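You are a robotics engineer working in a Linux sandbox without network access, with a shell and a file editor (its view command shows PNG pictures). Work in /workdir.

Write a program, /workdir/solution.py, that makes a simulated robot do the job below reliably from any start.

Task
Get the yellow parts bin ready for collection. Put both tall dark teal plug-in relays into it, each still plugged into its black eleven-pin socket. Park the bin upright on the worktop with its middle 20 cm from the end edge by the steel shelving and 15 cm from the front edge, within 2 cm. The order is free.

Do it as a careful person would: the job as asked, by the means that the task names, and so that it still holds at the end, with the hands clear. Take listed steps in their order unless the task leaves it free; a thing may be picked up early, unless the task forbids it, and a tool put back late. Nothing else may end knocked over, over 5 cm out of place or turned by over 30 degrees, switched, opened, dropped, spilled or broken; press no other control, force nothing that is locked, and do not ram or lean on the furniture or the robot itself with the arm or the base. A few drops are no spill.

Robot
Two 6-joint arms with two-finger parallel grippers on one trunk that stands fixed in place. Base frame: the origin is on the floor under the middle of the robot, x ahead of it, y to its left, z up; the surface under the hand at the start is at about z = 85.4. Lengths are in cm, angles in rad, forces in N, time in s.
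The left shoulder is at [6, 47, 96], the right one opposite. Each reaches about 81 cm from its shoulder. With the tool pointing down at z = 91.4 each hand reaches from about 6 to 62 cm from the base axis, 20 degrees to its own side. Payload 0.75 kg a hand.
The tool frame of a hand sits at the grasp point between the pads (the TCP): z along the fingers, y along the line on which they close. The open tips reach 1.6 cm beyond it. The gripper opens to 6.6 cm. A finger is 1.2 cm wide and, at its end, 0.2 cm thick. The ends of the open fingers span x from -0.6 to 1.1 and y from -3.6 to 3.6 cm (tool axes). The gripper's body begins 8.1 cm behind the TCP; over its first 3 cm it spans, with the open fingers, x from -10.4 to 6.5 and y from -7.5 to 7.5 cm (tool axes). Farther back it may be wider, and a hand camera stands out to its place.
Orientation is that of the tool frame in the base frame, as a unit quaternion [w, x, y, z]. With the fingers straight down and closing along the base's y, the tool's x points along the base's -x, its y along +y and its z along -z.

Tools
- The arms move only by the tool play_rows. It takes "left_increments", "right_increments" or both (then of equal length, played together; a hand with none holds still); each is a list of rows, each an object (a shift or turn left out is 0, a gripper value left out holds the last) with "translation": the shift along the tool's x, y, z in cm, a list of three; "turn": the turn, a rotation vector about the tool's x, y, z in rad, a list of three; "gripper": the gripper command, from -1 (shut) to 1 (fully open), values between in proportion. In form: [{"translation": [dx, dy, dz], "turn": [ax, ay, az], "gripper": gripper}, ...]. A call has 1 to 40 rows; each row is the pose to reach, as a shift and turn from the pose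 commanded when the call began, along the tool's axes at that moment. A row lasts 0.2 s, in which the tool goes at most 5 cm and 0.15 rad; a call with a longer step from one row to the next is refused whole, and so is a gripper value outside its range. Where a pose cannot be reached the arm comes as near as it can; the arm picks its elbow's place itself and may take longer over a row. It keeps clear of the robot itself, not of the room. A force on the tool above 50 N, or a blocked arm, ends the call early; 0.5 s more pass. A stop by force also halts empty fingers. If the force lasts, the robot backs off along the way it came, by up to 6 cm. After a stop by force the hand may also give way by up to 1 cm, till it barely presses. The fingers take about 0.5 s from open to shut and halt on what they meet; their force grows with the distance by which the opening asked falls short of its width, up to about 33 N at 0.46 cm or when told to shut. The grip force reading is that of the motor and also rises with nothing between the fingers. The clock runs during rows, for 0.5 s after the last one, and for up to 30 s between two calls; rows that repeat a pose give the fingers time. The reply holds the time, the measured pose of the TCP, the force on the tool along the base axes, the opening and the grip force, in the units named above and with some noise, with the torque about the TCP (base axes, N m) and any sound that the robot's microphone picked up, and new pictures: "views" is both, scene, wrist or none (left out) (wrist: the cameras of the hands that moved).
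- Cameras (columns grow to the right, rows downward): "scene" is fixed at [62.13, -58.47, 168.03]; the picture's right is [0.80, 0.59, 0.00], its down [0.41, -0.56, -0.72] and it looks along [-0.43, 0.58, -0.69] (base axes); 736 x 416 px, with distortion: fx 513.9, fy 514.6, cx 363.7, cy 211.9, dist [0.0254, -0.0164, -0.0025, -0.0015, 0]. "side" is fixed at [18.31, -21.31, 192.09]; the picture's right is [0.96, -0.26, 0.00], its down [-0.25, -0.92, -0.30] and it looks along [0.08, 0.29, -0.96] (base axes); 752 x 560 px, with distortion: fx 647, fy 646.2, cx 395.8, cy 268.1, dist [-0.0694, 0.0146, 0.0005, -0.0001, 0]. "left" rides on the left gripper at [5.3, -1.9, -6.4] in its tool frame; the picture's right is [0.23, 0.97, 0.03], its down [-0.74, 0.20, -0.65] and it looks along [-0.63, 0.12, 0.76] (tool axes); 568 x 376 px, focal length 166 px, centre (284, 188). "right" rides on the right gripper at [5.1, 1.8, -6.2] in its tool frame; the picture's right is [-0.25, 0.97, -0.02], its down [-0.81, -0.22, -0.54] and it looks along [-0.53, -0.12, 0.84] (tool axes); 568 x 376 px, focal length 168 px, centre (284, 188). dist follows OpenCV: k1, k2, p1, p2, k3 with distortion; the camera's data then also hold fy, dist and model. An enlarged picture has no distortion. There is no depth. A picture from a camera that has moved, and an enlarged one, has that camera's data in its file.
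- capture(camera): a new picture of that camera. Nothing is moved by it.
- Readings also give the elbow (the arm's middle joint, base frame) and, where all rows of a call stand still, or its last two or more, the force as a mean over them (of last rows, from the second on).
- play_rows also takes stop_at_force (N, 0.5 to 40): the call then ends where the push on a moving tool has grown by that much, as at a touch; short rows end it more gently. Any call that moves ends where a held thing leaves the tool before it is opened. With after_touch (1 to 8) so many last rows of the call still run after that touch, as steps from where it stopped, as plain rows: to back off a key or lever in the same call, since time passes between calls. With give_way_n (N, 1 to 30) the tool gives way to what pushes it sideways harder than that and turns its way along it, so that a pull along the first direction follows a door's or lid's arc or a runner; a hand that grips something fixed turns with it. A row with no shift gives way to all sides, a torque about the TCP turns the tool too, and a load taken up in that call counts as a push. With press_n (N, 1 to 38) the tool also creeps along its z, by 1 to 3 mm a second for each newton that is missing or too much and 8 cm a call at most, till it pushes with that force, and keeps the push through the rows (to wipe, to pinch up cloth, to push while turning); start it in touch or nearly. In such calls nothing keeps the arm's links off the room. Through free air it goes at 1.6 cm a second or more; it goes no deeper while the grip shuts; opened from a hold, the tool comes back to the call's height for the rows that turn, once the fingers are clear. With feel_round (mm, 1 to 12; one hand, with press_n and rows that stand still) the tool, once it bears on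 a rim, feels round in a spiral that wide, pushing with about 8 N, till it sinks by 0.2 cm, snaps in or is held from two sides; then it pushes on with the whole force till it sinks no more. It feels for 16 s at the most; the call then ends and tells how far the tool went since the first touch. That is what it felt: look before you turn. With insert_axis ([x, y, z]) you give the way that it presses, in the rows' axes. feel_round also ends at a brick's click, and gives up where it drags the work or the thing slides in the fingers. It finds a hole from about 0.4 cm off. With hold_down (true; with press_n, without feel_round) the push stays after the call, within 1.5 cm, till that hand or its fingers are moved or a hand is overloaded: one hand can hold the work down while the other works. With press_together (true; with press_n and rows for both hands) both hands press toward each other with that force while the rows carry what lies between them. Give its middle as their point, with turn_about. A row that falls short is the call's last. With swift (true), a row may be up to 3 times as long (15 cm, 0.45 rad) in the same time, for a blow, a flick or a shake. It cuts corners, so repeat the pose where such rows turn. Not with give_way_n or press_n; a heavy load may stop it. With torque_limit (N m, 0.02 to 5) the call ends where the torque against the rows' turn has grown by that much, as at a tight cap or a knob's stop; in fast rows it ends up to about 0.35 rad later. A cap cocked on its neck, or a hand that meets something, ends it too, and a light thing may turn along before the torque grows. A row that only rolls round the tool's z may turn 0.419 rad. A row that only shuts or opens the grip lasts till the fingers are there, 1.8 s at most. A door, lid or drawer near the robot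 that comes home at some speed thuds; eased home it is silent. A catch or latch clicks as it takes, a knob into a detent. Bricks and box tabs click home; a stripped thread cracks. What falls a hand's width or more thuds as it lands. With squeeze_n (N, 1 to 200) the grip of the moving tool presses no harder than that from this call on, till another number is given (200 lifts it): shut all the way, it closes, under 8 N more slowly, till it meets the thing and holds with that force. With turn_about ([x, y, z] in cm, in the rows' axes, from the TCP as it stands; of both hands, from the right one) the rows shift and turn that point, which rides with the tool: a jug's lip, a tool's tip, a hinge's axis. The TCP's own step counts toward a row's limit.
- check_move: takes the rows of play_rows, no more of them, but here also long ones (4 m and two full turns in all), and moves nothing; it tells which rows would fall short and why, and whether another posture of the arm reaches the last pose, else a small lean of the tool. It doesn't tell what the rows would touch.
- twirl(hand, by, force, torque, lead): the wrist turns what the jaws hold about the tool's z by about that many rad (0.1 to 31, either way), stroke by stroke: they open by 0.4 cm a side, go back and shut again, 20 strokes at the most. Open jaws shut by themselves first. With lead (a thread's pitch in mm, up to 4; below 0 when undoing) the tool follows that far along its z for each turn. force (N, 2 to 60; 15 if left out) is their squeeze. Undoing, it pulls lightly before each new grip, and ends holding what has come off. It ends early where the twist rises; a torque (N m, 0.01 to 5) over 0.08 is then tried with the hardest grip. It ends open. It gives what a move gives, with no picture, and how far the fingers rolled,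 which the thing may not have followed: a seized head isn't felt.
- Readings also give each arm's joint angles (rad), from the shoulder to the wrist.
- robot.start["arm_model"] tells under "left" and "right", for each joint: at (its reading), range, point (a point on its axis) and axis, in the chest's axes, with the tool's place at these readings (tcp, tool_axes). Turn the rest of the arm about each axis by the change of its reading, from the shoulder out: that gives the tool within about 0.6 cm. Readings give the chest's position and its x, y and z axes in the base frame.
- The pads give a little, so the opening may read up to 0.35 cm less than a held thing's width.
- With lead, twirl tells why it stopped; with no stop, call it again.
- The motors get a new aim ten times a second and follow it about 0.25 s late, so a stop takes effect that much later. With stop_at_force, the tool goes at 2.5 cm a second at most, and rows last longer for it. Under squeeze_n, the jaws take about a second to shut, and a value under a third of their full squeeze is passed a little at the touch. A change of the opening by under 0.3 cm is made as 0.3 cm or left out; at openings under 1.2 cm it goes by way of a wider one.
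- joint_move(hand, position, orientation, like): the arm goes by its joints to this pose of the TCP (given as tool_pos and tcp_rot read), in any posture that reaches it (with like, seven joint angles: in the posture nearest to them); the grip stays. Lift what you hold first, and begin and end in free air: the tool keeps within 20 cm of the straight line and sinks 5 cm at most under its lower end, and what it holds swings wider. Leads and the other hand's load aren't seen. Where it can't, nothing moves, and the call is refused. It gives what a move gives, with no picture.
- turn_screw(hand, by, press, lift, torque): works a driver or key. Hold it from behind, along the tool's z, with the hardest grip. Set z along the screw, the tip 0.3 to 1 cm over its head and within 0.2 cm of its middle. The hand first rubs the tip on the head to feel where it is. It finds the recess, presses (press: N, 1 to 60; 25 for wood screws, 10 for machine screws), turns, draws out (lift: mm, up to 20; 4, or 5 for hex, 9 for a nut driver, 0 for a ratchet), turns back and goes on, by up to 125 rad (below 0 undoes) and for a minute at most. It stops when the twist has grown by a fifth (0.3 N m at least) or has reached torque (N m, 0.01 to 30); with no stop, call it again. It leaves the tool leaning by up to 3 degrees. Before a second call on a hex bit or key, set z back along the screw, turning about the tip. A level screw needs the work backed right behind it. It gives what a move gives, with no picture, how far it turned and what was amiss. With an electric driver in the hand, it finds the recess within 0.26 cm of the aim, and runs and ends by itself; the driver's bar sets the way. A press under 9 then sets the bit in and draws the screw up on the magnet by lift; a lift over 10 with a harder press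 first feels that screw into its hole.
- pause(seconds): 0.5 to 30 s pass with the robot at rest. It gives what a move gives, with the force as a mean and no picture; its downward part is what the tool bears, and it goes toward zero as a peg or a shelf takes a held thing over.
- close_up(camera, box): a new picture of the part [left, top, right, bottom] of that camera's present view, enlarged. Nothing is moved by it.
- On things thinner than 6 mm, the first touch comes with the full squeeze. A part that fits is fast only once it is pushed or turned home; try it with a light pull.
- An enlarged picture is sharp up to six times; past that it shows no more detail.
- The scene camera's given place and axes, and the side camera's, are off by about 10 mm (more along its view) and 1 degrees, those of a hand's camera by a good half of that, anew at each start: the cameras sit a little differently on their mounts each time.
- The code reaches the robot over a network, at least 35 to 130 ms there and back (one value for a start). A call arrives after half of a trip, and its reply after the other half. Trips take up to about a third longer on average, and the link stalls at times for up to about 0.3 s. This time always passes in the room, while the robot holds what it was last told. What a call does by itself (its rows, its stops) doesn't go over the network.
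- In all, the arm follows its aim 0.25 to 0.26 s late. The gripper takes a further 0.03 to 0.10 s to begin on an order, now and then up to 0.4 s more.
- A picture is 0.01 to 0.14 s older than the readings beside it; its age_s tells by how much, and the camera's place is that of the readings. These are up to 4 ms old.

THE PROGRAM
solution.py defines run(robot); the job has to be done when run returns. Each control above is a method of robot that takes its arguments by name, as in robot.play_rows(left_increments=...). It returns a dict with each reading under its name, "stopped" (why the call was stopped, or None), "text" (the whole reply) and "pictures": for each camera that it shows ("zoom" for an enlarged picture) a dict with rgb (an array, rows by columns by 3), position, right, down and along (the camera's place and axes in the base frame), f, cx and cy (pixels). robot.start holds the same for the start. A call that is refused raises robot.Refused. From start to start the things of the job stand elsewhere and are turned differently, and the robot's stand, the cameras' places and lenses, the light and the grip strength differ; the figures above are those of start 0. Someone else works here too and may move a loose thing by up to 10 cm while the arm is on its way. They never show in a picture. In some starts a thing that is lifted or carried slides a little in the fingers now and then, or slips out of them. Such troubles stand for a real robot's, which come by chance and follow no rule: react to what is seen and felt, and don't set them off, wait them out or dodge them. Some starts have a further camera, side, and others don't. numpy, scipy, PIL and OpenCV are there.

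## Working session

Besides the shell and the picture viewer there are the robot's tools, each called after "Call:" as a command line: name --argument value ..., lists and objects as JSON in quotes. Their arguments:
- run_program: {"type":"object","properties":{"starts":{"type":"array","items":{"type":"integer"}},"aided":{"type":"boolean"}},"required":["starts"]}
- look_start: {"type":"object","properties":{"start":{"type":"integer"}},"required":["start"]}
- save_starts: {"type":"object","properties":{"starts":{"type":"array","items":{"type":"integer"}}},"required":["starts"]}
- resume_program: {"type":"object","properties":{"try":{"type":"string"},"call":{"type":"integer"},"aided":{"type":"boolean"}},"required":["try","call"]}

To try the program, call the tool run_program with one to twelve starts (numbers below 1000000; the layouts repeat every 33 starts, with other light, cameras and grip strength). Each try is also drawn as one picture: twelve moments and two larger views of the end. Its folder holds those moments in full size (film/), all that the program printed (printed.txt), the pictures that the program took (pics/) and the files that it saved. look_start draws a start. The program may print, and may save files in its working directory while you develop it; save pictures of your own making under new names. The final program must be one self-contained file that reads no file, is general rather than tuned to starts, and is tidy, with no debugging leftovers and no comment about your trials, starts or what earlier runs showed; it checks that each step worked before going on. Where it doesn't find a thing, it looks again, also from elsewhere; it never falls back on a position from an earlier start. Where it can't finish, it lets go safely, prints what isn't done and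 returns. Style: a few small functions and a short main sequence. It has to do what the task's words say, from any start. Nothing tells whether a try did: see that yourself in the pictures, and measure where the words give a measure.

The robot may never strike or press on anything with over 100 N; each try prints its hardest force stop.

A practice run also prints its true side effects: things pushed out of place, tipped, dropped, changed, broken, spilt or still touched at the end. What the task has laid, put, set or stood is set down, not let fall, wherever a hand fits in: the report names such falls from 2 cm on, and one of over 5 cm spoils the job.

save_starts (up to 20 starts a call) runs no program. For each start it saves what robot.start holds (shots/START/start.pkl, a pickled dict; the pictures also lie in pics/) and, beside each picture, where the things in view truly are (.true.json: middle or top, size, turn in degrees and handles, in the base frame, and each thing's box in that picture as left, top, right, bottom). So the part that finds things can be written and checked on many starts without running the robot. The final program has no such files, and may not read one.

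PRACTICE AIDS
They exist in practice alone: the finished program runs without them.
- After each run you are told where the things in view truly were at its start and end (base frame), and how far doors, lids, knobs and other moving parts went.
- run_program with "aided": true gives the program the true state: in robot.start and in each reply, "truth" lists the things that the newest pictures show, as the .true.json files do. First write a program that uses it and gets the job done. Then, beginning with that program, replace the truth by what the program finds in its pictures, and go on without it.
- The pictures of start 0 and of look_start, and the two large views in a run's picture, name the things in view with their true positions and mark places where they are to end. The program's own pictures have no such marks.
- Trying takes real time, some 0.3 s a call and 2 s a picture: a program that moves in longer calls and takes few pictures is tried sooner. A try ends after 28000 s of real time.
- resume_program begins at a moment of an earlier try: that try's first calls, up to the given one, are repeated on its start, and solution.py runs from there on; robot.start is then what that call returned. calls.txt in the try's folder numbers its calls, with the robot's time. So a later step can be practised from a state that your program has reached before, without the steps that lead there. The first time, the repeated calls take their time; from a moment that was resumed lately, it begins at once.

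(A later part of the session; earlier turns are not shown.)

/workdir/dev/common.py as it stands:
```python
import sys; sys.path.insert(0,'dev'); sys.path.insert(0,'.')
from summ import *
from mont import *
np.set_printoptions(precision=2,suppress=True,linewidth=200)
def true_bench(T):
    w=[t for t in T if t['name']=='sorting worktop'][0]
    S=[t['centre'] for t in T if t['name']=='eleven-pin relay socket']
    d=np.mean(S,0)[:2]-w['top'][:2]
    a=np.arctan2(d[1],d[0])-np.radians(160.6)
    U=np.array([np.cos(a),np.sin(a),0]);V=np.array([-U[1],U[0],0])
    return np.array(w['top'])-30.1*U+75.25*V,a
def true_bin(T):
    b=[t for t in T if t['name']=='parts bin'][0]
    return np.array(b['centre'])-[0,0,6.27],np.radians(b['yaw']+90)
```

Call:
run_program --starts '[43,45,48,50,52,53,56,57,58,59]' --aided true

```text
start 43: the program ran to its end; ended at 241 s after 158 calls; force stops 0; side effects: none; picture: runs/013_start43/film.png
truly, at the start (base frame, cm): eleven-pin relay socket middle [31.8, -17.6, 85.7], turned -92.0 degrees; parts bin middle [40.9, 12.2, 90.7], turned -92.0 degrees; eleven-pin relay socket middle [31.6, -21.7, 85.7], turned -92.0 degrees; sorting worktop top [53.9, -28.3, 84.5], turned -92.0 degrees; relay test button middle [31.8, -18.1, 92.7], slid to -0.0 (shut 0.0, open 0.2); relay test button middle [31.6, -22.2, 92.7], slid to -0.0 (shut 0.0, open 0.2); teal plug-in relay middle [31.8, -17.6, 89.1], turned -92.0 degrees; teal plug-in relay middle [31.6, -21.7, 89.1], turned -92.0 degrees; eight-pin relay socket middle [31.5, -12.6, 85.7], turned -88.0 degrees; relay armature middle [39.3, -15.7, 86.0], slid to -0.0 (shut 0.0, open 0.2); miniature relay middle [40.7, -11.9, 85.5], turned -92.0 degrees; eight-pin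 relay middle [41.9, -15.8, 86.2], turned -92.0 degrees; miniature relay middle [41.2, -8.7, 85.5], turned -98.0 degrees; relay armature middle [39.7, -19.4, 86.0], slid to -0.0 (shut 0.0, open 0.2); overload relay middle [31.2, -29.0, 87.8], turned -91.0 degrees; eleven-pin relay middle [42.4, -19.4, 86.2], turned -90.0 degrees
truly, at the end (base frame, cm): eleven-pin relay socket middle [45.7, 27.6, 86.1], turned -1.0 degrees; parts bin middle [40.6, 27.9, 90.7], turned -92.0 degrees; eleven-pin relay socket middle [36.6, 28.1, 86.1], turned 1.0 degrees; sorting worktop top [53.9, -28.3, 84.5], turned -92.0 degrees; 0.1-30 s delay dial middle [37.1, -38.8, 97.0], turned to 0.0 degrees (shut -135.0, open 135.0); timer release catch middle [35.0, -39.0, 93.6], turned to -0.0 degrees (shut 0.0, open 16.0); pneumatic timer middle [37.1, -38.8, 94.2], turned -87.0 degrees; 10-180 s delay dial middle [27.3, -39.0, 89.8], turned to -0.0 degrees (shut -135.0, open 135.0); overload relay middle [31.2, -29.0, 87.8], turned -91.0 degrees; pneumatic timer middle [27.3, -39.0, 87.0], turned -93.0 degrees; timer release catch middle [25.2, -38.9, 86.4], turned to -0.0 degrees (shut 0.0, open 16.0); relay test button middle [37.1, 28.1, 93.1], slid to -0.0 (shut 0.0, open 0.2); overload relay middle [38.5, -28.5, 87.8], turned -89.0 degrees; control relay middle [36.9, -38.9, 88.2], turned -87.0 degrees; teal plug-in relay middle [36.6, 28.1, 89.4], turned 1.0 degrees; auxiliary contact block middle [28.2, -47.1, 86.4], turned -92.0 degrees
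truly, parts that move: relay test button slides from 0 (shut) to 2 (open) mm: -0 at the start, -0 to -0 on the way, -0 at the end; relay armature slides from 0 (shut) to 2 (open) mm: -0 at the start, -0 to -0 on the way, -0 at the end; 0.1-30 s delay dial turns from -135 (shut) to 135 (open) degrees: 0 at the start, 0 to 0 on the way, 0 at the end; timer release catch turns from 0 (shut) to 16 (open) degrees: -0 at the start, -0 to -0 on the way, -0 at the end; 10-180 s delay dial turns from -135 (shut) to 135 (open) degrees: -0 at the start, -0 to -0 on the way, -0 at the end; timer release catch turns from 0 (shut) to 16 (open) degrees: -0 at the start, -0 to -0 on the way, -0 at the end; overload stop button slides from 0 (shut) to 2 (open) mm: -0 at the start, -0 to -0 on the way, -0 at the end; overload reset button slides from 0 (shut) to 2 (open) mm: -0 at the start, -0 to -0 on the way, -0 at the end

start 45: the program ran to its end; ended at 392 s after 257 calls; force stops 0; side effects: none; picture: runs/013_start45/film.png
truly, at the start (base frame, cm): eleven-pin relay socket middle [32.2, -23.1, 86.7], turned -87.0 degrees; parts bin middle [48.3, 0.1, 91.8], turned -87.0 degrees; eleven-pin relay socket middle [32.4, -27.3, 86.7], turned -87.0 degrees; sorting worktop top [55.2, -31.8, 85.5], turned -87.0 degrees; relay test button middle [32.2, -23.6, 93.8], slid to -0.0 (shut 0.0, open 0.2); relay test button middle [32.4, -27.8, 93.8], slid to -0.0 (shut 0.0, open 0.2); teal plug-in relay middle [32.2, -23.1, 90.1], turned -87.0 degrees; teal plug-in relay middle [32.4, -27.3, 90.1], turned -87.0 degrees; eight-pin relay socket middle [31.4, -18.2, 86.7], turned -83.0 degrees; relay armature middle [39.4, -20.6, 87.1], slid to -0.0 (shut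 0.0, open 0.2); miniature relay middle [40.6, -16.7, 86.6], turned -87.0 degrees; miniature relay middle [40.8, -13.4, 86.6], turned -93.0 degrees; eight-pin relay middle [42.1, -20.4, 87.3], turned -87.0 degrees; relay armature middle [40.3, -24.2, 87.1], slid to -0.0 (shut 0.0, open 0.2); overload relay middle [32.6, -34.6, 88.8], turned -86.0 degrees; eleven-pin relay middle [42.9, -24.0, 87.3], turned -85.0 degrees
truly, at the end (base frame, cm): eleven-pin relay socket middle [42.1, 22.9, 87.1], turned 3.0 degrees; parts bin middle [37.2, 22.9, 91.8], turned -87.0 degrees; eleven-pin relay socket middle [32.8, 22.6, 87.1], turned 4.0 degrees; sorting worktop top [55.2, -31.8, 85.5], turned -87.0 degrees; relay test button middle [33.3, 22.7, 94.2], slid to -0.0 (shut 0.0, open 0.2); 0.1-30 s delay dial middle [39.3, -43.8, 98.1], turned to 0.0 degrees (shut -135.0, open 135.0); overload relay middle [32.6, -34.6, 88.8], turned -86.0 degrees; timer release catch middle [37.2, -44.1, 94.7], turned to -0.0 degrees (shut 0.0, open 16.0); pneumatic timer middle [39.3, -43.8, 95.2], turned -82.0 degrees; 10-180 s delay dial middle [31.5, -44.7, 90.8], turned to -0.0 degrees (shut -135.0, open 135.0); teal plug-in relay middle [32.8, 22.6, 90.5], turned 3.0 degrees; relay test button middle [42.5, 23.0, 94.2], slid to -0.0 (shut 0.0, open 0.2); overload relay middle [39.8, -33.4, 88.8], turned -84.0 degrees; pneumatic timer middle [31.5, -44.7, 88.0], turned -79.0 degrees; timer release catch middle [29.4, -45.1, 87.4], turned to -0.0 degrees (shut 0.0, open 16.0); eight-pin relay socket middle [31.4, -18.2, 86.7], turned -83.0 degrees
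truly, parts that move: relay test button slides from 0 (shut) to 2 (open) mm: -0 at the start, -0 to -0 on the way, -0 at the end; relay armature slides from 0 (shut) to 2 (open) mm: -0 at the start, -0 to -0 on the way, -0 at the end; 0.1-30 s delay dial turns from -135 (shut) to 135 (open) degrees: 0 at the start, 0 to 0 on the way, 0 at the end; 10-180 s delay dial turns from -135 (shut) to 135 (open) degrees: -0 at the start, -0 to -0 on the way, -0 at the end; overload stop button slides from 0 (shut) to 2 (open) mm: -0 at the start, -0 to -0 on the way, -0 at the end; overload reset button slides from 0 (shut) to 2 (open) mm: -0 at the start, -0 to -0 on the way, -0 at the end; timer release catch turns from 0 (shut) to 16 (open) degrees: -0 at the start, -0 to -0 on the way, -0 at the end; right screw box flap turns from 0 (shut) to 112 (open) degrees: 112 at the start, 112 to 112 on the way, 112 at the end

start 48: the program ran to its end; ended at 238 s after 162 calls; force stops 0; side effects: none; picture: runs/013_start48/film.png
truly, at the start (base frame, cm): eleven-pin relay socket middle [34.9, -23.6, 85.5], turned -86.0 degrees; parts bin middle [40.9, 9.1, 90.5], turned -85.0 degrees; eleven-pin relay socket middle [35.1, -27.8, 85.5], turned -86.0 degrees; sorting worktop top [58.0, -31.8, 84.3], turned -85.0 degrees; relay test button middle [34.9, -24.1, 92.5], slid to -0.0 (shut 0.0, open 0.2); relay test button middle [35.1, -28.3, 92.5], slid to -0.0 (shut 0.0, open 0.2); teal plug-in relay middle [34.9, -23.6, 88.8], turned -86.0 degrees; teal plug-in relay middle [35.1, -27.8, 88.8], turned -86.0 degrees; eight-pin relay socket middle [34.0, -18.7, 85.5], turned -82.0 degrees; relay armature middle [42.0, -20.9, 85.8], slid to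 -0.0 (shut 0.0, open 0.2); miniature relay middle [43.2, -13.8, 85.3], turned -92.0 degrees; miniature relay middle [43.1, -17.0, 85.3], turned -86.0 degrees; eight-pin relay middle [44.7, -20.7, 86.0], turned -86.0 degrees; relay armature middle [42.9, -24.6, 85.8], slid to -0.0 (shut 0.0, open 0.2); eleven-pin relay middle [45.6, -24.3, 86.0], turned -83.0 degrees; overload relay middle [35.5, -35.1, 87.6], turned -85.0 degrees
truly, at the end (base frame, cm): eleven-pin relay socket middle [43.7, 21.5, 85.9], turned 3.0 degrees; parts bin middle [38.3, 21.8, 90.5], turned -86.0 degrees; eleven-pin relay socket middle [34.4, 21.2, 85.9], turned 1.0 degrees; relay test button middle [34.9, 21.0, 92.9], slid to -0.0 (shut 0.0, open 0.2); 0.1-30 s delay dial middle [42.4, -44.2, 96.8], turned to 0.0 degrees (shut -135.0, open 135.0); teal plug-in relay middle [34.4, 21.1, 89.2], turned 1.0 degrees; overload relay middle [35.5, -35.1, 87.6], turned -85.0 degrees; 10-180 s delay dial middle [33.1, -45.6, 89.6], turned to -0.0 degrees (shut -135.0, open 135.0); timer release catch middle [40.4, -44.5, 93.4], turned to -0.0 degrees (shut 0.0, open 16.0); pneumatic timer middle [42.4, -44.2, 94.0], turned -81.0 degrees; relay test button middle [44.2, 21.5, 92.9], slid to -0.0 (shut 0.0, open 0.2); pneumatic timer middle [33.1, -45.6, 86.7], turned -81.0 degrees; timer release catch middle [31.1, -45.9, 86.2], turned to -0.0 degrees (shut 0.0, open 16.0); overload relay middle [42.7, -33.8, 87.6], turned -83.0 degrees; teal plug-in relay middle [43.7, 21.5, 89.2], turned 4.0 degrees; eight-pin relay socket middle [34.0, -18.7, 85.5], turned -82.0 degrees
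truly, parts that move: relay test button slides from 0 (shut) to 2 (open) mm: -0 at the start, -0 to -0 on the way, -0 at the end; relay armature slides from 0 (shut) to 2 (open) mm: -0 at the start, -0 to -0 on the way, -0 at the end; 0.1-30 s delay dial turns from -135 (shut) to 135 (open) degrees: 0 at the start, 0 to 0 on the way, 0 at the end; timer release catch turns from 0 (shut) to 16 (open) degrees: -0 at the start, -0 to -0 on the way, -0 at the end; 10-180 s delay dial turns from -135 (shut) to 135 (open) degrees: -0 at the start, -0 to -0 on the way, -0 at the end; timer release catch turns from 0 (shut) to 16 (open) degrees: -0 at the start, -0 to -0 on the way, -0 at the end; overload stop button slides from 0 (shut) to 2 (open) mm: -0 at the start, -0 to -0 on the way, -0 at the end; overload reset button slides from 0 (shut) to 2 (open) mm: -0 at the start, -0 to -0 on the way, -0 at the end

start 50: the program ran to its end; ended at 392 s after 254 calls; force stops 0; side effects: none; picture: runs/013_start50/film.png
truly, at the start (base frame, cm): eleven-pin relay socket middle [31.8, -21.9, 86.1], turned -87.0 degrees; parts bin middle [31.3, 8.0, 91.1], turned -87.0 degrees; eleven-pin relay socket middle [31.9, -26.0, 86.1], turned -87.0 degrees; sorting worktop top [54.7, -30.6, 84.9], turned -87.0 degrees; relay test button middle [31.8, -22.4, 93.1], slid to -0.0 (shut 0.0, open 0.2); relay test button middle [31.9, -26.5, 93.1], slid to -0.0 (shut 0.0, open 0.2); teal plug-in relay middle [31.8, -21.9, 89.4], turned -87.0 degrees; eight-pin relay socket middle [31.0, -16.9, 86.1], turned -83.0 degrees; teal plug-in relay middle [31.9, -26.0, 89.4], turned -87.0 degrees; miniature relay middle [40.4, -12.2, 85.9], turned -93.0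 degrees; miniature relay middle [40.2, -15.4, 85.9], turned -87.0 degrees; relay armature middle [39.0, -19.3, 86.4], slid to -0.0 (shut 0.0, open 0.2); eight-pin relay middle [41.7, -19.2, 86.6], turned -87.0 degrees; relay armature middle [39.8, -23.0, 86.4], slid to -0.0 (shut 0.0, open 0.2); eleven-pin relay middle [42.5, -22.8, 86.6], turned -85.0 degrees; circuit-board relay middle [47.3, -15.8, 86.3], turned -87.0 degrees
truly, at the end (base frame, cm): eleven-pin relay socket middle [41.7, 25.2, 86.5], turned 1.0 degrees; parts bin middle [36.4, 24.7, 91.1], turned -87.0 degrees; eleven-pin relay socket middle [32.5, 25.3, 86.5], turned 8.0 degrees; sorting worktop top [54.7, -30.6, 84.9], turned -87.0 degrees; 0.1-30 s delay dial middle [38.8, -42.6, 97.4], turned to 0.0 degrees (shut -135.0, open 135.0); 10-180 s delay dial middle [30.6, -40.9, 90.2], turned to -0.0 degrees (shut -135.0, open 135.0); timer release catch middle [36.8, -42.9, 94.0], turned to -0.0 degrees (shut 0.0, open 16.0); overload relay middle [32.1, -33.3, 88.2], turned -86.0 degrees; pneumatic timer middle [38.8, -42.6, 94.5], turned -82.0 degrees; relay test button middle [33.0, 25.2, 93.5], slid to -0.0 (shut 0.0, open 0.2); pneumatic timer middle [30.6, -40.9, 87.3], turned -92.0 degrees; timer release catch middle [28.5, -40.9, 86.8], turned to -0.0 degrees (shut 0.0, open 16.0); overload relay middle [39.3, -32.2, 88.2], turned -84.0 degrees; teal plug-in relay middle [32.5, 25.2, 89.8], turned 8.0 degrees; relay test button middle [42.2, 25.3, 93.5], slid to -0.0 (shut 0.0, open 0.2); eight-pin relay socket middle [30.9, -16.5, 86.1], turned -78.0 degrees
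truly, parts that move: relay test button slides from 0 (shut) to 2 (open) mm: -0 at the start, -0 to -0 on the way, -0 at the end; relay armature slides from 0 (shut) to 2 (open) mm: -0 at the start, -0 to -0 on the way, -0 at the end; 0.1-30 s delay dial turns from -135 (shut) to 135 (open) degrees: 0 at the start, 0 to 0 on the way, 0 at the end; 10-180 s delay dial turns from -135 (shut) to 135 (open) degrees: -0 at the start, -0 to -0 on the way, -0 at the end; timer release catch turns from 0 (shut) to 16 (open) degrees: -0 at the start, -0 to -0 on the way, -0 at the end; timer release catch turns from 0 (shut) to 16 (open) degrees: -0 at the start, -0 to -0 on the way, -0 at the end; overload stop button slides from 0 (shut) to 2 (open) mm: -0 at the start, -0 to -0 on the way, -0 at the end; overload reset button slides from 0 (shut) to 2 (open) mm: -0 at the start, -0 to -0 on the way, -0 at the end

start 52: the program ran to its end; ended at 251 s after 170 calls; force stops 0; side effects: none; picture: runs/013_start52/film.png
truly, at the start (base frame, cm): eleven-pin relay socket middle [38.7, -15.2, 86.4], turned -85.0 degrees; parts bin middle [41.1, 11.6, 91.5], turned -85.0 degrees; eleven-pin relay socket middle [39.0, -19.4, 86.4], turned -85.0 degrees; sorting worktop top [61.9, -23.1, 85.2], turned -85.0 degrees; relay test button middle [38.7, -15.7, 93.5], slid to -0.0 (shut 0.0, open 0.2); relay test button middle [39.0, -19.9, 93.5], slid to -0.0 (shut 0.0, open 0.2); teal plug-in relay middle [38.7, -15.2, 89.8], turned -85.0 degrees; teal plug-in relay middle [39.0, -19.4, 89.8], turned -85.0 degrees; eight-pin relay socket middle [37.8, -10.3, 86.4], turned -81.0 degrees; relay armature middle [45.8, -12.4, 86.7], slid to -0.0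 (shut 0.0, open 0.2); overload relay middle [39.5, -26.6, 88.5], turned -84.0 degrees; miniature relay middle [46.8, -8.5, 86.3], turned -85.0 degrees; eight-pin relay middle [48.5, -12.2, 86.9], turned -85.0 degrees; miniature relay middle [46.9, -5.2, 86.3], turned -91.0 degrees; relay armature middle [46.8, -16.0, 86.7], slid to -0.0 (shut 0.0, open 0.2); eleven-pin relay middle [49.4, -15.7, 86.9], turned -83.0 degrees
truly, at the end (base frame, cm): eleven-pin relay socket middle [46.1, 30.2, 86.8], turned 1.0 degrees; parts bin middle [41.1, 30.7, 91.5], turned -87.0 degrees; eleven-pin relay socket middle [37.7, 29.7, 86.8], turned -1.0 degrees; sorting worktop top [61.9, -23.1, 85.2], turned -85.0 degrees; overload reset button middle [39.7, -26.0, 91.8], slid to -0.0 (shut 0.0, open 0.2); overload stop button middle [39.6, -25.0, 91.8], slid to -0.0 (shut 0.0, open 0.2); 10-180 s delay dial middle [38.7, -36.8, 90.5], turned to -0.0 degrees (shut -135.0, open 135.0); 0.1-30 s delay dial middle [46.5, -35.6, 97.8], turned to 0.0 degrees (shut -135.0, open 135.0); relay test button middle [38.1, 29.7, 93.9], slid to -0.0 (shut 0.0, open 0.2); timer release catch middle [44.5, -36.0, 94.3], turned to -0.0 degrees (shut 0.0, open 16.0); overload relay middle [39.5, -26.6, 88.5], turned -84.0 degrees; pneumatic timer middle [46.5, -35.6, 94.9], turned -80.0 degrees; timer release catch middle [36.7, -37.3, 87.1], turned to -0.0 degrees (shut 0.0, open 16.0); pneumatic timer middle [38.7, -36.8, 87.7], turned -77.0 degrees; teal plug-in relay middle [37.6, 29.7, 90.2], turned -1.0 degrees; relay test button middle [46.7, 30.3, 93.8], slid to -0.0 (shut 0.0, open 0.2)
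truly, parts that move: relay test button slides from 0 (shut) to 2 (open) mm: -0 at the start, -0 to -0 on the way, -0 at the end; relay armature slides from 0 (shut) to 2 (open) mm: -0 at the start, -0 to -0 on the way, -0 at the end; 10-180 s delay dial turns from -135 (shut) to 135 (open) degrees: -0 at the start, -0 to -0 on the way, -0 at the end; 0.1-30 s delay dial turns from -135 (shut) to 135 (open) degrees: 0 at the start, 0 to 0 on the way, 0 at the end; timer release catch turns from 0 (shut) to 16 (open) degrees: -0 at the start, -0 to -0 on the way, -0 at the end; timer release catch turns from 0 (shut) to 16 (open) degrees: -0 at the start, -0 to -0 on the way, -0 at the end; right screw box flap turns from 0 (shut) to 112 (open) degrees: 112 at the start, 112 to 112 on the way, 112 at the end; overload stop button slides from 0 (shut) to 2 (open) mm: -0 at the start, -0 to -0 on the way, -0 at the end

start 53: the program ran to its end; ended at 357 s after 232 calls; force stops 0; side effects: none; picture: runs/013_start53/film.png
truly, at the start (base frame, cm): eleven-pin relay socket middle [32.1, -17.7, 85.8], turned -87.0 degrees; parts bin middle [35.1, 18.4, 90.9], turned -86.0 degrees; eleven-pin relay socket middle [32.3, -21.8, 85.8], turned -87.0 degrees; sorting worktop top [55.1, -26.2, 84.6], turned -86.0 degrees; 0.1-30 s delay dial middle [39.3, -38.3, 97.2], turned to 0.0 degrees (shut -135.0, open 135.0); timer release catch middle [37.3, -38.6, 93.7], turned to -0.0 degrees (shut 0.0, open 16.0); pneumatic timer middle [39.3, -38.3, 94.3], turned -82.0 degrees; 10-180 s delay dial middle [30.1, -40.5, 89.9], turned to -0.0 degrees (shut -135.0, open 135.0); front carton flap middle [44.5, -51.7, 92.7], turned to 128.0 degrees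 (shut 0.0, open 128.0); label flap middle [38.4, -56.2, 90.7], turned to -0.0 degrees (shut 0.0, open 100.0); auxiliary contact block middle [31.3, -47.4, 86.5], turned -86.0 degrees; pneumatic timer middle [30.1, -40.5, 87.1], turned -88.0 degrees; auxiliary contact block middle [31.3, -54.0, 86.5], turned -99.0 degrees; timer release catch middle [28.0, -40.5, 86.5], turned to -0.0 degrees (shut 0.0, open 16.0); safety transformer middle [39.9, -48.4, 87.7], turned -88.0 degrees; control relay middle [39.2, -38.3, 88.3], turned -82.0 degrees
truly, at the end (base frame, cm): eleven-pin relay socket middle [45.5, 27.0, 86.9], turned -175.0 degrees; parts bin middle [36.7, 27.6, 90.9], turned -85.0 degrees; eleven-pin relay socket middle [32.8, 26.5, 86.2], turned 4.0 degrees; sorting worktop top [55.1, -26.2, 84.6], turned -86.0 degrees; 0.1-30 s delay dial middle [39.3, -38.3, 97.2], turned to 0.0 degrees (shut -135.0, open 135.0); timer release catch middle [37.3, -38.6, 93.7], turned to -0.0 degrees (shut 0.0, open 16.0); pneumatic timer middle [39.3, -38.3, 94.3], turned -82.0 degrees; 10-180 s delay dial middle [30.1, -40.5, 89.9], turned to -0.0 degrees (shut -135.0, open 135.0); overload relay middle [32.5, -29.1, 87.9], turned -86.0 degrees; relay test button middle [33.2, 26.5, 93.3], slid to -0.0 (shut 0.0, open 0.2); pneumatic timer middle [30.1, -40.5, 87.1], turned -88.0 degrees; timer release catch middle [28.0, -40.5, 86.5], turned to -0.0 degrees (shut 0.0, open 16.0); overload relay middle [39.7, -27.9, 87.9], turned -83.0 degrees; teal plug-in relay middle [32.8, 26.5, 89.6], turned 5.0 degrees; control relay middle [39.2, -38.3, 88.3], turned -82.0 degrees; auxiliary contact block middle [31.3, -47.4, 86.5], turned -86.0 degrees
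truly, parts that move: 0.1-30 s delay dial turns from -135 (shut) to 135 (open) degrees: 0 at the start, 0 to 0 on the way, 0 at the end; timer release catch turns from 0 (shut) to 16 (open) degrees: -0 at the start, -0 to -0 on the way, -0 at the end; 10-180 s delay dial turns from -135 (shut) to 135 (open) degrees: -0 at the start, -0 to -0 on the way, -0 at the end; front carton flap turns from 0 (shut) to 128 (open) degrees: 128 at the start, 128 to 128 on the way, 128 at the end; label flap turns from 0 (shut) to 100 (open) degrees: -0 at the start, -0 to -0 on the way, -0 at the end; timer release catch turns from 0 (shut) to 16 (open) degrees: -0 at the start, -0 to -0 on the way, -0 at the end; relay test button slides from 0 (shut) to 2 (open) mm: -0 at the start, -0 to -0 on the way, -0 at the end; relay armature slides from 0 (shut) to 2 (open) mm: -0 at the start, -0 to -0 on the way, -0 at the end

start 56: the program ran to its end; ended at 243 s after 164 calls; force stops 0; side effects: none; picture: runs/013_start56/film.png
truly, at the start (base frame, cm): eleven-pin relay socket middle [32.4, -17.8, 86.8], turned -93.0 degrees; parts bin middle [42.0, 15.7, 91.9], turned -93.0 degrees; eleven-pin relay socket middle [32.2, -21.9, 86.8], turned -93.0 degrees; sorting worktop top [54.4, -28.8, 85.6], turned -93.0 degrees; 0.1-30 s delay dial middle [37.4, -39.1, 98.2], turned to 0.0 degrees (shut -135.0, open 135.0); pneumatic timer middle [37.4, -39.1, 95.3], turned -88.0 degrees; timer release catch middle [35.3, -39.2, 94.8], turned to -0.0 degrees (shut 0.0, open 16.0); front carton flap middle [41.0, -53.0, 93.7], turned to 128.0 degrees (shut 0.0, open 128.0); 10-180 s delay dial middle [28.0, -38.9, 91.0], turned to -0.0 degrees (shut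 -135.0, open 135.0); label flap middle [34.4, -56.8, 91.8], turned to -0.0 degrees (shut 0.0, open 100.0); contact block plunger middle [27.9, -47.5, 89.3], slid to -0.0 (shut 0.0, open 0.3); contact block plunger middle [28.0, -53.8, 89.3], slid to -0.0 (shut 0.0, open 0.3); auxiliary contact block middle [27.9, -46.2, 87.5], turned -89.0 degrees; safety transformer middle [36.8, -49.3, 88.7], turned -94.0 degrees; pneumatic timer middle [28.0, -38.9, 88.1], turned -99.0 degrees; control relay middle [37.2, -39.1, 89.3], turned -88.0 degrees
truly, at the end (base frame, cm): eleven-pin relay socket middle [46.6, 27.7, 87.2], turned 0.0 degrees; parts bin middle [41.4, 27.8, 91.9], turned -92.0 degrees; eleven-pin relay socket middle [37.4, 28.3, 87.2], turned -1.0 degrees; sorting worktop top [54.4, -28.8, 85.6], turned -93.0 degrees; 0.1-30 s delay dial middle [37.4, -39.1, 98.2], turned to 0.0 degrees (shut -135.0, open 135.0); timer release catch middle [35.3, -39.2, 94.8], turned to -0.0 degrees (shut 0.0, open 16.0); pneumatic timer middle [37.4, -39.1, 95.3], turned -88.0 degrees; 10-180 s delay dial middle [28.0, -38.9, 91.0], turned to -0.0 degrees (shut -135.0, open 135.0); overload relay middle [31.6, -29.2, 88.9], turned -92.0 degrees; pneumatic timer middle [28.0, -38.9, 88.1], turned -99.0 degrees; overload stop button middle [39.1, -27.2, 92.3], slid to -0.0 (shut 0.0, open 0.2); timer release catch middle [26.0, -38.5, 87.5], turned to -0.0 degrees (shut 0.0, open 16.0); relay test button middle [37.9, 28.4, 94.3], slid to -0.0 (shut 0.0, open 0.2); overload relay middle [38.9, -28.8, 88.9], turned -90.0 degrees; control relay middle [37.2, -39.1, 89.3], turned -88.0 degrees; contact block plunger middle [27.9, -47.5, 89.3], slid to -0.0 (shut 0.0, open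 0.3)
truly, parts that move: 0.1-30 s delay dial turns from -135 (shut) to 135 (open) degrees: 0 at the start, 0 to 0 on the way, 0 at the end; timer release catch turns from 0 (shut) to 16 (open) degrees: -0 at the start, -0 to -0 on the way, -0 at the end; front carton flap turns from 0 (shut) to 128 (open) degrees: 128 at the start, 128 to 128 on the way, 128 at the end; 10-180 s delay dial turns from -135 (shut) to 135 (open) degrees: -0 at the start, -0 to -0 on the way, -0 at the end; label flap turns from 0 (shut) to 100 (open) degrees: -0 at the start, -0 to -0 on the way, -0 at the end; contact block plunger slides from 0 (shut) to 3 (open) mm: -0 at the start, -0 to -0 on the way, -0 at the end; relay test button slides from 0 (shut) to 2 (open) mm: -0 at the start, -0 to -0 on the way, -0 at the end; timer release catch turns from 0 (shut) to 16 (open) degrees: -0 at the start, -0 to -0 on the way, -0 at the end

start 57: the program ran to its end; ended at 485 s after 325 calls; force stops 0; side effects: none; picture: runs/013_start57/film.png
truly, at the start (base frame, cm): eleven-pin relay socket middle [30.7, -21.6, 85.6], turned -91.0 degrees; parts bin middle [40.2, 14.4, 90.6], turned -91.0 degrees; eleven-pin relay socket middle [30.5, -25.8, 85.6], turned -91.0 degrees; sorting worktop top [52.9, -31.9, 84.4], turned -91.0 degrees; relay test button middle [30.6, -22.1, 92.6], slid to -0.0 (shut 0.0, open 0.2); relay test button middle [30.5, -26.3, 92.6], slid to -0.0 (shut 0.0, open 0.2); teal plug-in relay middle [30.7, -21.6, 88.9], turned -91.0 degrees; eight-pin relay socket middle [30.2, -16.7, 85.6], turned -87.0 degrees; teal plug-in relay middle [30.5, -25.8, 88.9], turned -91.0 degrees; miniature relay middle [39.9, -12.6, 85.4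], turned -97.0 degrees; miniature relay middle [39.4, -15.8, 85.4], turned -91.0 degrees; relay armature middle [38.0, -19.6, 85.9], slid to -0.0 (shut 0.0, open 0.2); eight-pin relay middle [40.7, -19.6, 86.1], turned -91.0 degrees; relay armature middle [38.6, -23.3, 85.9], slid to -0.0 (shut 0.0, open 0.2); eleven-pin relay middle [41.2, -23.2, 86.1], turned -89.0 degrees; circuit-board relay middle [46.5, -16.6, 85.8], turned -91.0 degrees
truly, at the end (base frame, cm): eleven-pin relay socket middle [43.1, 24.8, 86.0], turned 4.0 degrees; parts bin middle [38.1, 24.6, 90.6], turned -90.0 degrees; eleven-pin relay socket middle [37.9, 25.5, 86.6], turned -175.0 degrees; 0.1-30 s delay dial middle [36.3, -42.8, 96.9], turned to 0.0 degrees (shut -135.0, open 135.0); timer release catch middle [34.2, -42.9, 93.5], turned to -0.0 degrees (shut 0.0, open 16.0); pneumatic timer middle [36.3, -42.8, 94.1], turned -86.0 degrees; 10-180 s delay dial middle [27.8, -40.2, 89.7], turned to -0.0 degrees (shut -135.0, open 135.0); overload relay middle [30.2, -33.1, 87.7], turned -90.0 degrees; pneumatic timer middle [27.8, -40.2, 86.8], turned -90.0 degrees; overload relay middle [37.5, -32.4, 87.7], turned -88.0 degrees; timer release catch middle [25.7, -40.2, 86.3], turned to -0.0 degrees (shut 0.0, open 16.0); control relay middle [36.2, -42.8, 88.1], turned -86.0 degrees; relay armature middle [38.4, -27.0, 85.9], slid to -0.0 (shut 0.0, open 0.2); eleven-pin relay middle [41.0, -27.0, 86.1], turned -91.0 degrees; relay armature middle [38.6, -23.3, 85.9], slid to -0.0 (shut 0.0, open 0.2); eight-pin relay socket middle [30.2, -16.7, 85.6], turned -87.0 degrees
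truly, parts that move: relay test button slides from 0 (shut) to 2 (open) mm: -0 at the start, -0 to -0 on the way, -0 at the end; relay armature slides from 0 (shut) to 2 (open) mm: -0 at the start, -0 to -0 on the way, -0 at the end; 0.1-30 s delay dial turns from -135 (shut) to 135 (open) degrees: 0 at the start, 0 to 0 on the way, 0 at the end; timer release catch turns from 0 (shut) to 16 (open) degrees: -0 at the start, -0 to -0 on the way, -0 at the end; 10-180 s delay dial turns from -135 (shut) to 135 (open) degrees: -0 at the start, -0 to -0 on the way, -0 at the end; timer release catch turns from 0 (shut) to 16 (open) degrees: -0 at the start, -0 to -0 on the way, -0 at the end; overload stop button slides from 0 (shut) to 2 (open) mm: -0 at the start, -0 to -0 on the way, -0 at the end; overload reset button slides from 0 (shut) to 2 (open) mm: -0 at the start, -0 to -0 on the way, -0 at the end

start 58: the program ran to its end; ended at 306 s after 211 calls; force stops 0; side effects: none; picture: runs/013_start58/film.png
truly, at the start (base frame, cm): eleven-pin relay socket middle [33.0, -19.3, 86.9], turned -95.0 degrees; parts bin middle [46.2, 7.5, 91.9], turned -94.0 degrees; eleven-pin relay socket middle [32.6, -23.4, 86.9], turned -95.0 degrees; sorting worktop top [54.6, -30.9, 85.7], turned -94.0 degrees; relay test button middle [33.0, -19.8, 93.9], slid to -0.0 (shut 0.0, open 0.2); relay test button middle [32.6, -23.9, 93.9], slid to -0.0 (shut 0.0, open 0.2); teal plug-in relay middle [33.0, -19.3, 90.3], turned -95.0 degrees; teal plug-in relay middle [32.6, -23.4, 90.3], turned -95.0 degrees; overload stop button middle [32.2, -29.1, 92.3], slid to -0.0 (shut 0.0, open 0.2); eight-pin relay socket middle [32.9, -14.3, 86.9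], turned -91.0 degrees; overload stop button middle [39.5, -28.9, 92.3], slid to -0.0 (shut 0.0, open 0.2); relay armature middle [40.5, -17.7, 87.2], slid to -0.0 (shut 0.0, open 0.2); miniature relay middle [42.2, -14.0, 86.7], turned -94.0 degrees; eight-pin relay middle [43.2, -17.9, 87.4], turned -94.0 degrees; overload relay middle [31.9, -30.7, 89.0], turned -94.0 degrees; miniature relay middle [42.8, -10.8, 86.7], turned -100.0 degrees
truly, at the end (base frame, cm): eleven-pin relay socket middle [49.0, 25.8, 87.3], turned 0.0 degrees; parts bin middle [44.1, 26.0, 91.9], turned -94.0 degrees; eleven-pin relay socket middle [40.0, 26.3, 87.3], turned 0.0 degrees; sorting worktop top [54.6, -30.9, 85.7], turned -94.0 degrees; 0.1-30 s delay dial middle [37.3, -40.7, 98.2], turned to 0.0 degrees (shut -135.0, open 135.0); overload stop button middle [32.2, -29.1, 92.3], slid to -0.0 (shut 0.0, open 0.2); timer release catch middle [35.2, -40.7, 94.8], turned to -0.0 degrees (shut 0.0, open 16.0); pneumatic timer middle [37.3, -40.7, 95.4], turned -89.0 degrees; 10-180 s delay dial middle [29.5, -39.0, 91.0], turned to -0.0 degrees (shut -135.0, open 135.0); overload relay middle [31.9, -30.7, 89.0], turned -94.0 degrees; overload stop button middle [39.5, -28.9, 92.3], slid to -0.0 (shut 0.0, open 0.2); pneumatic timer middle [29.5, -38.9, 88.2], turned -105.0 degrees; timer release catch middle [27.5, -38.4, 87.6], turned to -0.0 degrees (shut 0.0, open 16.0); relay test button middle [40.5, 26.2, 94.3], slid to -0.0 (shut 0.0, open 0.2); overload relay middle [39.2, -30.5, 89.0], turned -91.0 degrees; control relay middle [37.2, -40.7, 89.4], turned -89.0 degrees
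truly, parts that move: relay test button slides from 0 (shut) to 2 (open) mm: -0 at the start, -0 to -0 on the way, -0 at the end; overload stop button slides from 0 (shut) to 2 (open) mm: -0 at the start, -0 to -0 on the way, -0 at the end; relay armature slides from 0 (shut) to 2 (open) mm: -0 at the start, -0 to -0 on the way, -0 at the end; 0.1-30 s delay dial turns from -135 (shut) to 135 (open) degrees: 0 at the start, 0 to 0 on the way, 0 at the end; timer release catch turns from 0 (shut) to 16 (open) degrees: -0 at the start, -0 to -0 on the way, -0 at the end; 10-180 s delay dial turns from -135 (shut) to 135 (open) degrees: -0 at the start, -0 to -0 on the way, -0 at the end; timer release catch turns from 0 (shut) to 16 (open) degrees: -0 at the start, -0 to -0 on the way, -0 at the end; timer release catch turns from 0 (shut) to 16 (open) degrees: -0 at the start, -0 to -0 on the way, -0 at the end

start 59: the program ran to its end; ended at 269 s after 180 calls; force stops 0; side effects: none; picture: runs/013_start59/film.png
truly, at the start (base frame, cm): eleven-pin relay socket middle [31.0, -16.5, 86.8], turned -94.0 degrees; parts bin middle [43.6, 11.4, 91.9], turned -94.0 degrees; eleven-pin relay socket middle [30.7, -20.6, 86.8], turned -94.0 degrees; sorting worktop top [52.7, -27.9, 85.6], turned -94.0 degrees; relay test button middle [31.0, -17.0, 93.9], slid to -0.0 (shut 0.0, open 0.2); relay test button middle [30.6, -21.1, 93.9], slid to -0.0 (shut 0.0, open 0.2); teal plug-in relay middle [31.0, -16.5, 90.2], turned -94.0 degrees; teal plug-in relay middle [30.7, -20.6, 90.2], turned -94.0 degrees; overload stop button middle [30.3, -26.3, 92.3], slid to -0.0 (shut 0.0, open 0.2); eight-pin relay socket middle [30.9, -11.5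, 86.8], turned -90.0 degrees; overload stop button middle [37.5, -26.0, 92.3], slid to -0.0 (shut 0.0, open 0.2); relay armature middle [38.5, -14.8, 87.2], slid to -0.0 (shut 0.0, open 0.2); eight-pin relay middle [41.2, -15.0, 87.4], turned -94.0 degrees; miniature relay middle [40.1, -11.1, 86.7], turned -94.0 degrees; relay armature middle [38.9, -18.6, 87.2], slid to -0.0 (shut 0.0, open 0.2); overload relay middle [30.0, -27.9, 88.9], turned -93.0 degrees
truly, at the end (base frame, cm): eleven-pin relay socket middle [46.7, 26.9, 87.2], turned -7.0 degrees; parts bin middle [41.5, 28.4, 91.9], turned -95.0 degrees; eleven-pin relay socket middle [37.5, 28.1, 87.2], turned -9.0 degrees; sorting worktop top [52.7, -27.9, 85.6], turned -94.0 degrees; 0.1-30 s delay dial middle [35.5, -37.9, 98.2], turned to 0.0 degrees (shut -135.0, open 135.0); timer release catch middle [33.4, -37.9, 94.8], turned to -0.0 degrees (shut 0.0, open 16.0); pneumatic timer middle [35.5, -37.9, 95.3], turned -89.0 degrees; overload stop button middle [30.3, -26.3, 92.3], slid to -0.0 (shut 0.0, open 0.2); 10-180 s delay dial middle [26.2, -34.7, 91.0], turned to -0.0 degrees (shut -135.0, open 135.0); pneumatic timer middle [26.2, -34.7, 88.1], turned -104.0 degrees; overload relay middle [30.0, -27.9, 88.9], turned -93.0 degrees; timer release catch middle [24.2, -34.2, 87.5], turned to -0.0 degrees (shut 0.0, open 16.0); overload stop button middle [37.5, -26.0, 92.3], slid to -0.0 (shut 0.0, open 0.2); control relay middle [35.4, -37.9, 89.3], turned -89.0 degrees; contact block plunger middle [26.5, -45.4, 89.3], slid to -0.0 (shut 0.0, open 0.3); overload relay middle [37.3, -27.6, 88.9], turned -91.0 degrees
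truly, parts that move: relay test button slides from 0 (shut) to 2 (open) mm: -0 at the start, -0 to -0 on the way, -0 at the end; overload stop button slides from 0 (shut) to 2 (open) mm: -0 at the start, -0 to -0 on the way, -0 at the end; relay armature slides from 0 (shut) to 2 (open) mm: -0 at the start, -0 to -0 on the way, -0 at the end; 0.1-30 s delay dial turns from -135 (shut) to 135 (open) degrees: 0 at the start, 0 to 0 on the way, 0 at the end; timer release catch turns from 0 (shut) to 16 (open) degrees: -0 at the start, -0 to -0 on the way, -0 at the end; 10-180 s delay dial turns from -135 (shut) to 135 (open) degrees: -0 at the start, -0 to -0 on the way, -0 at the end; timer release catch turns from 0 (shut) to 16 (open) degrees: -0 at the start, -0 to -0 on the way, -0 at the end; overload reset button slides from 0 (shut) to 2 (open) mm: -0 at the start, -0 to -0 on the way, -0 at the end
```

```bash
cd /workdir && cp dev/main.py dev/main_v5.py; python3 dev/rep.py '013_*'
```

```text
== runs/013_start43
   bin off -0.0 0.5 relays [([5.1, -0.3, 1.7], 0), ([-4.0, 0.2, 1.7], 0)]
== runs/013_start45
* see_bin (V45) -> None
* close_in (left) -> None
* bin_has_moved () -> True
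* move_relay () -> False
* close_in (left) -> None
* move_relay () -> None
   bin off 0.3 0.4 relays [([4.9, 0.0, 1.6], 0), ([-4.4, -0.3, 1.6], 0)]
== runs/013_start48
   bin off -0.3 -0.3 relays [([5.4, -0.3, 1.7], 0), ([-3.9, -0.6, 1.7], 0)]
== runs/013_start50
 74 101.6 r [31.93, -22.65, 96.1] gap 0.0 25.8 Fz 0.7 stopped in row 5 (right hand): the held thing left the tool; the commanded 
  T ('elev', [30.7, -21.0, 86.1], -78.0, 0) ('elev', [32.0, -26.4, 86.1], -89.0, 0)
* move_relay () -> False
* hand_over () -> None
 119 172.9 l [33.25, 0.28, 100.81] gap 0.0 26.2 Fz 2.9 stopped in row 6 (left hand): the held thing left the tool; the commanded p
  T ('elev', [33.4, 0.7, 86.1], -91.0, 0)
* move_relay () -> False
 144 215.7 l [32.76, 0.99, 104.47] gap 0.0 22.7 Fz 3.0 stopped in row 8 (left hand): the held thing left the tool; the commanded p
  T ('elev', [29.1, 4.5, 86.1], -141.0, 0)
* move_relay () -> False
   bin off -0.1 1.0 relays [([5.3, 0.5, 1.7], 0), ([-3.9, 0.6, 1.7], 0)]
== runs/013_start52
   bin off -0.7 0.2 relays [([5.0, -0.5, 1.6], 0), ([-3.4, -1.0, 1.6], 0)]
== runs/013_start53
* camera_shift (left) -> None
* camera_shift (left) -> None
 105 145.9 l [32.69, 1.94, 110.07] gap 0.0 18.6 Fz 0.8 heard: thud stopped in row 9 (left hand): the held thing left the tool; the commanded p
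  T ('elev', [26.8, 6.2, 86.5], 35.0, 90)
* move_relay () -> False
* lying_candidate (V111) -> (0.41, <29.3 7.5 88.8 40d L>)
* lying_candidate (V114) -> (0.64, <29.3 7.3 88.8 30d L>)
* lying_candidate (V119) -> (0.59, <29.5 8.5 88.8 35d L>)
* lying_candidate (V121) -> (0.55, <29.7 8.7 88.8 35d L>)
 182 275.8 l [32.77, 1.11, 103.68] gap 0.0 18.7 Fz -4.6 stopped in row 7 (left hand): the held thing left the tool; the commanded p
  T ('elev', [32.3, 1.1, 85.8], -106.0, 0)
* move_relay () -> False
   bin off 0.2 -0.4 relays [([8.8, -0.6, 2.3], 90), ([-3.9, -1.1, 1.6], 0)]
== runs/013_start56
   bin off -0.5 0.7 relays [([5.2, -0.1, 1.6], 0), ([-4.0, 0.5, 1.6], 0)]
== runs/013_start57
* bin_has_moved () -> True
* move_relay () -> False
 204 305.1 l [33.06, 0.48, 105.27] gap 0.0 17.9 Fz 9.9 heard: thud stopped in row 9 (left hand): the held thing left the tool; the commanded p
  T ('elev', [35.4, 8.0, 86.2], 87.0, 90)
* move_relay () -> False
* lying_candidate (V210) -> (0.38, <33.7 11.9 87.0 85d L>)
* lying_candidate (V213) -> (0.58, <37.7 10.5 87.0 80d L>)
* lying_candidate (V247) -> (0.58, <36.5 11.1 87.3 80d L>)
* lying_candidate (V249) -> (0.57, <36.1 11.3 87.3 80d L>)
 256 387.3 l [35.79, 11.71, 96.89] gap 0.0 18.5 Fz -3.6 stopped in row 6 (left hand): the held thing left the tool; the commanded p
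  T ('elev', [35.1, 8.6, 86.2], 86.0, 91)
* move_relay () -> False
* lying_candidate (V263) -> (0.65, <37.0 11.9 87.3 80d L>)
* lying_candidate (V265) -> (0.63, <36.8 11.9 87.3 80d L>)
* lying_candidate (V270) -> (0.58, <36.4 12.1 87.3 80d L>)
* lying_candidate (V272) -> (0.55, <35.8 12.1 87.3 80d L>)
   bin off -0.5 1.0 relays [([5.0, 0.2, 1.7], 0), ([-0.2, 0.9, 2.3], 91)]
== runs/013_start58
 106 143.7 l [37.26, 2.81, 101.24] gap 0.0 22.4 Fz 0.2 stopped in row 7 (left hand): the held thing left the tool; the commanded p
  T ('elev', [37.0, 2.3, 86.9], -91.0, 0)
* move_relay () -> False
   bin off 0.4 0.7 relays [([4.9, -0.2, 1.7], 0), ([-4.1, 0.3, 1.7], 0)]
== runs/013_start59
   bin off 0.2 0.2 relays [([5.2, -1.5, 1.6], 0), ([-4.0, -0.3, 1.6], 0)]
```

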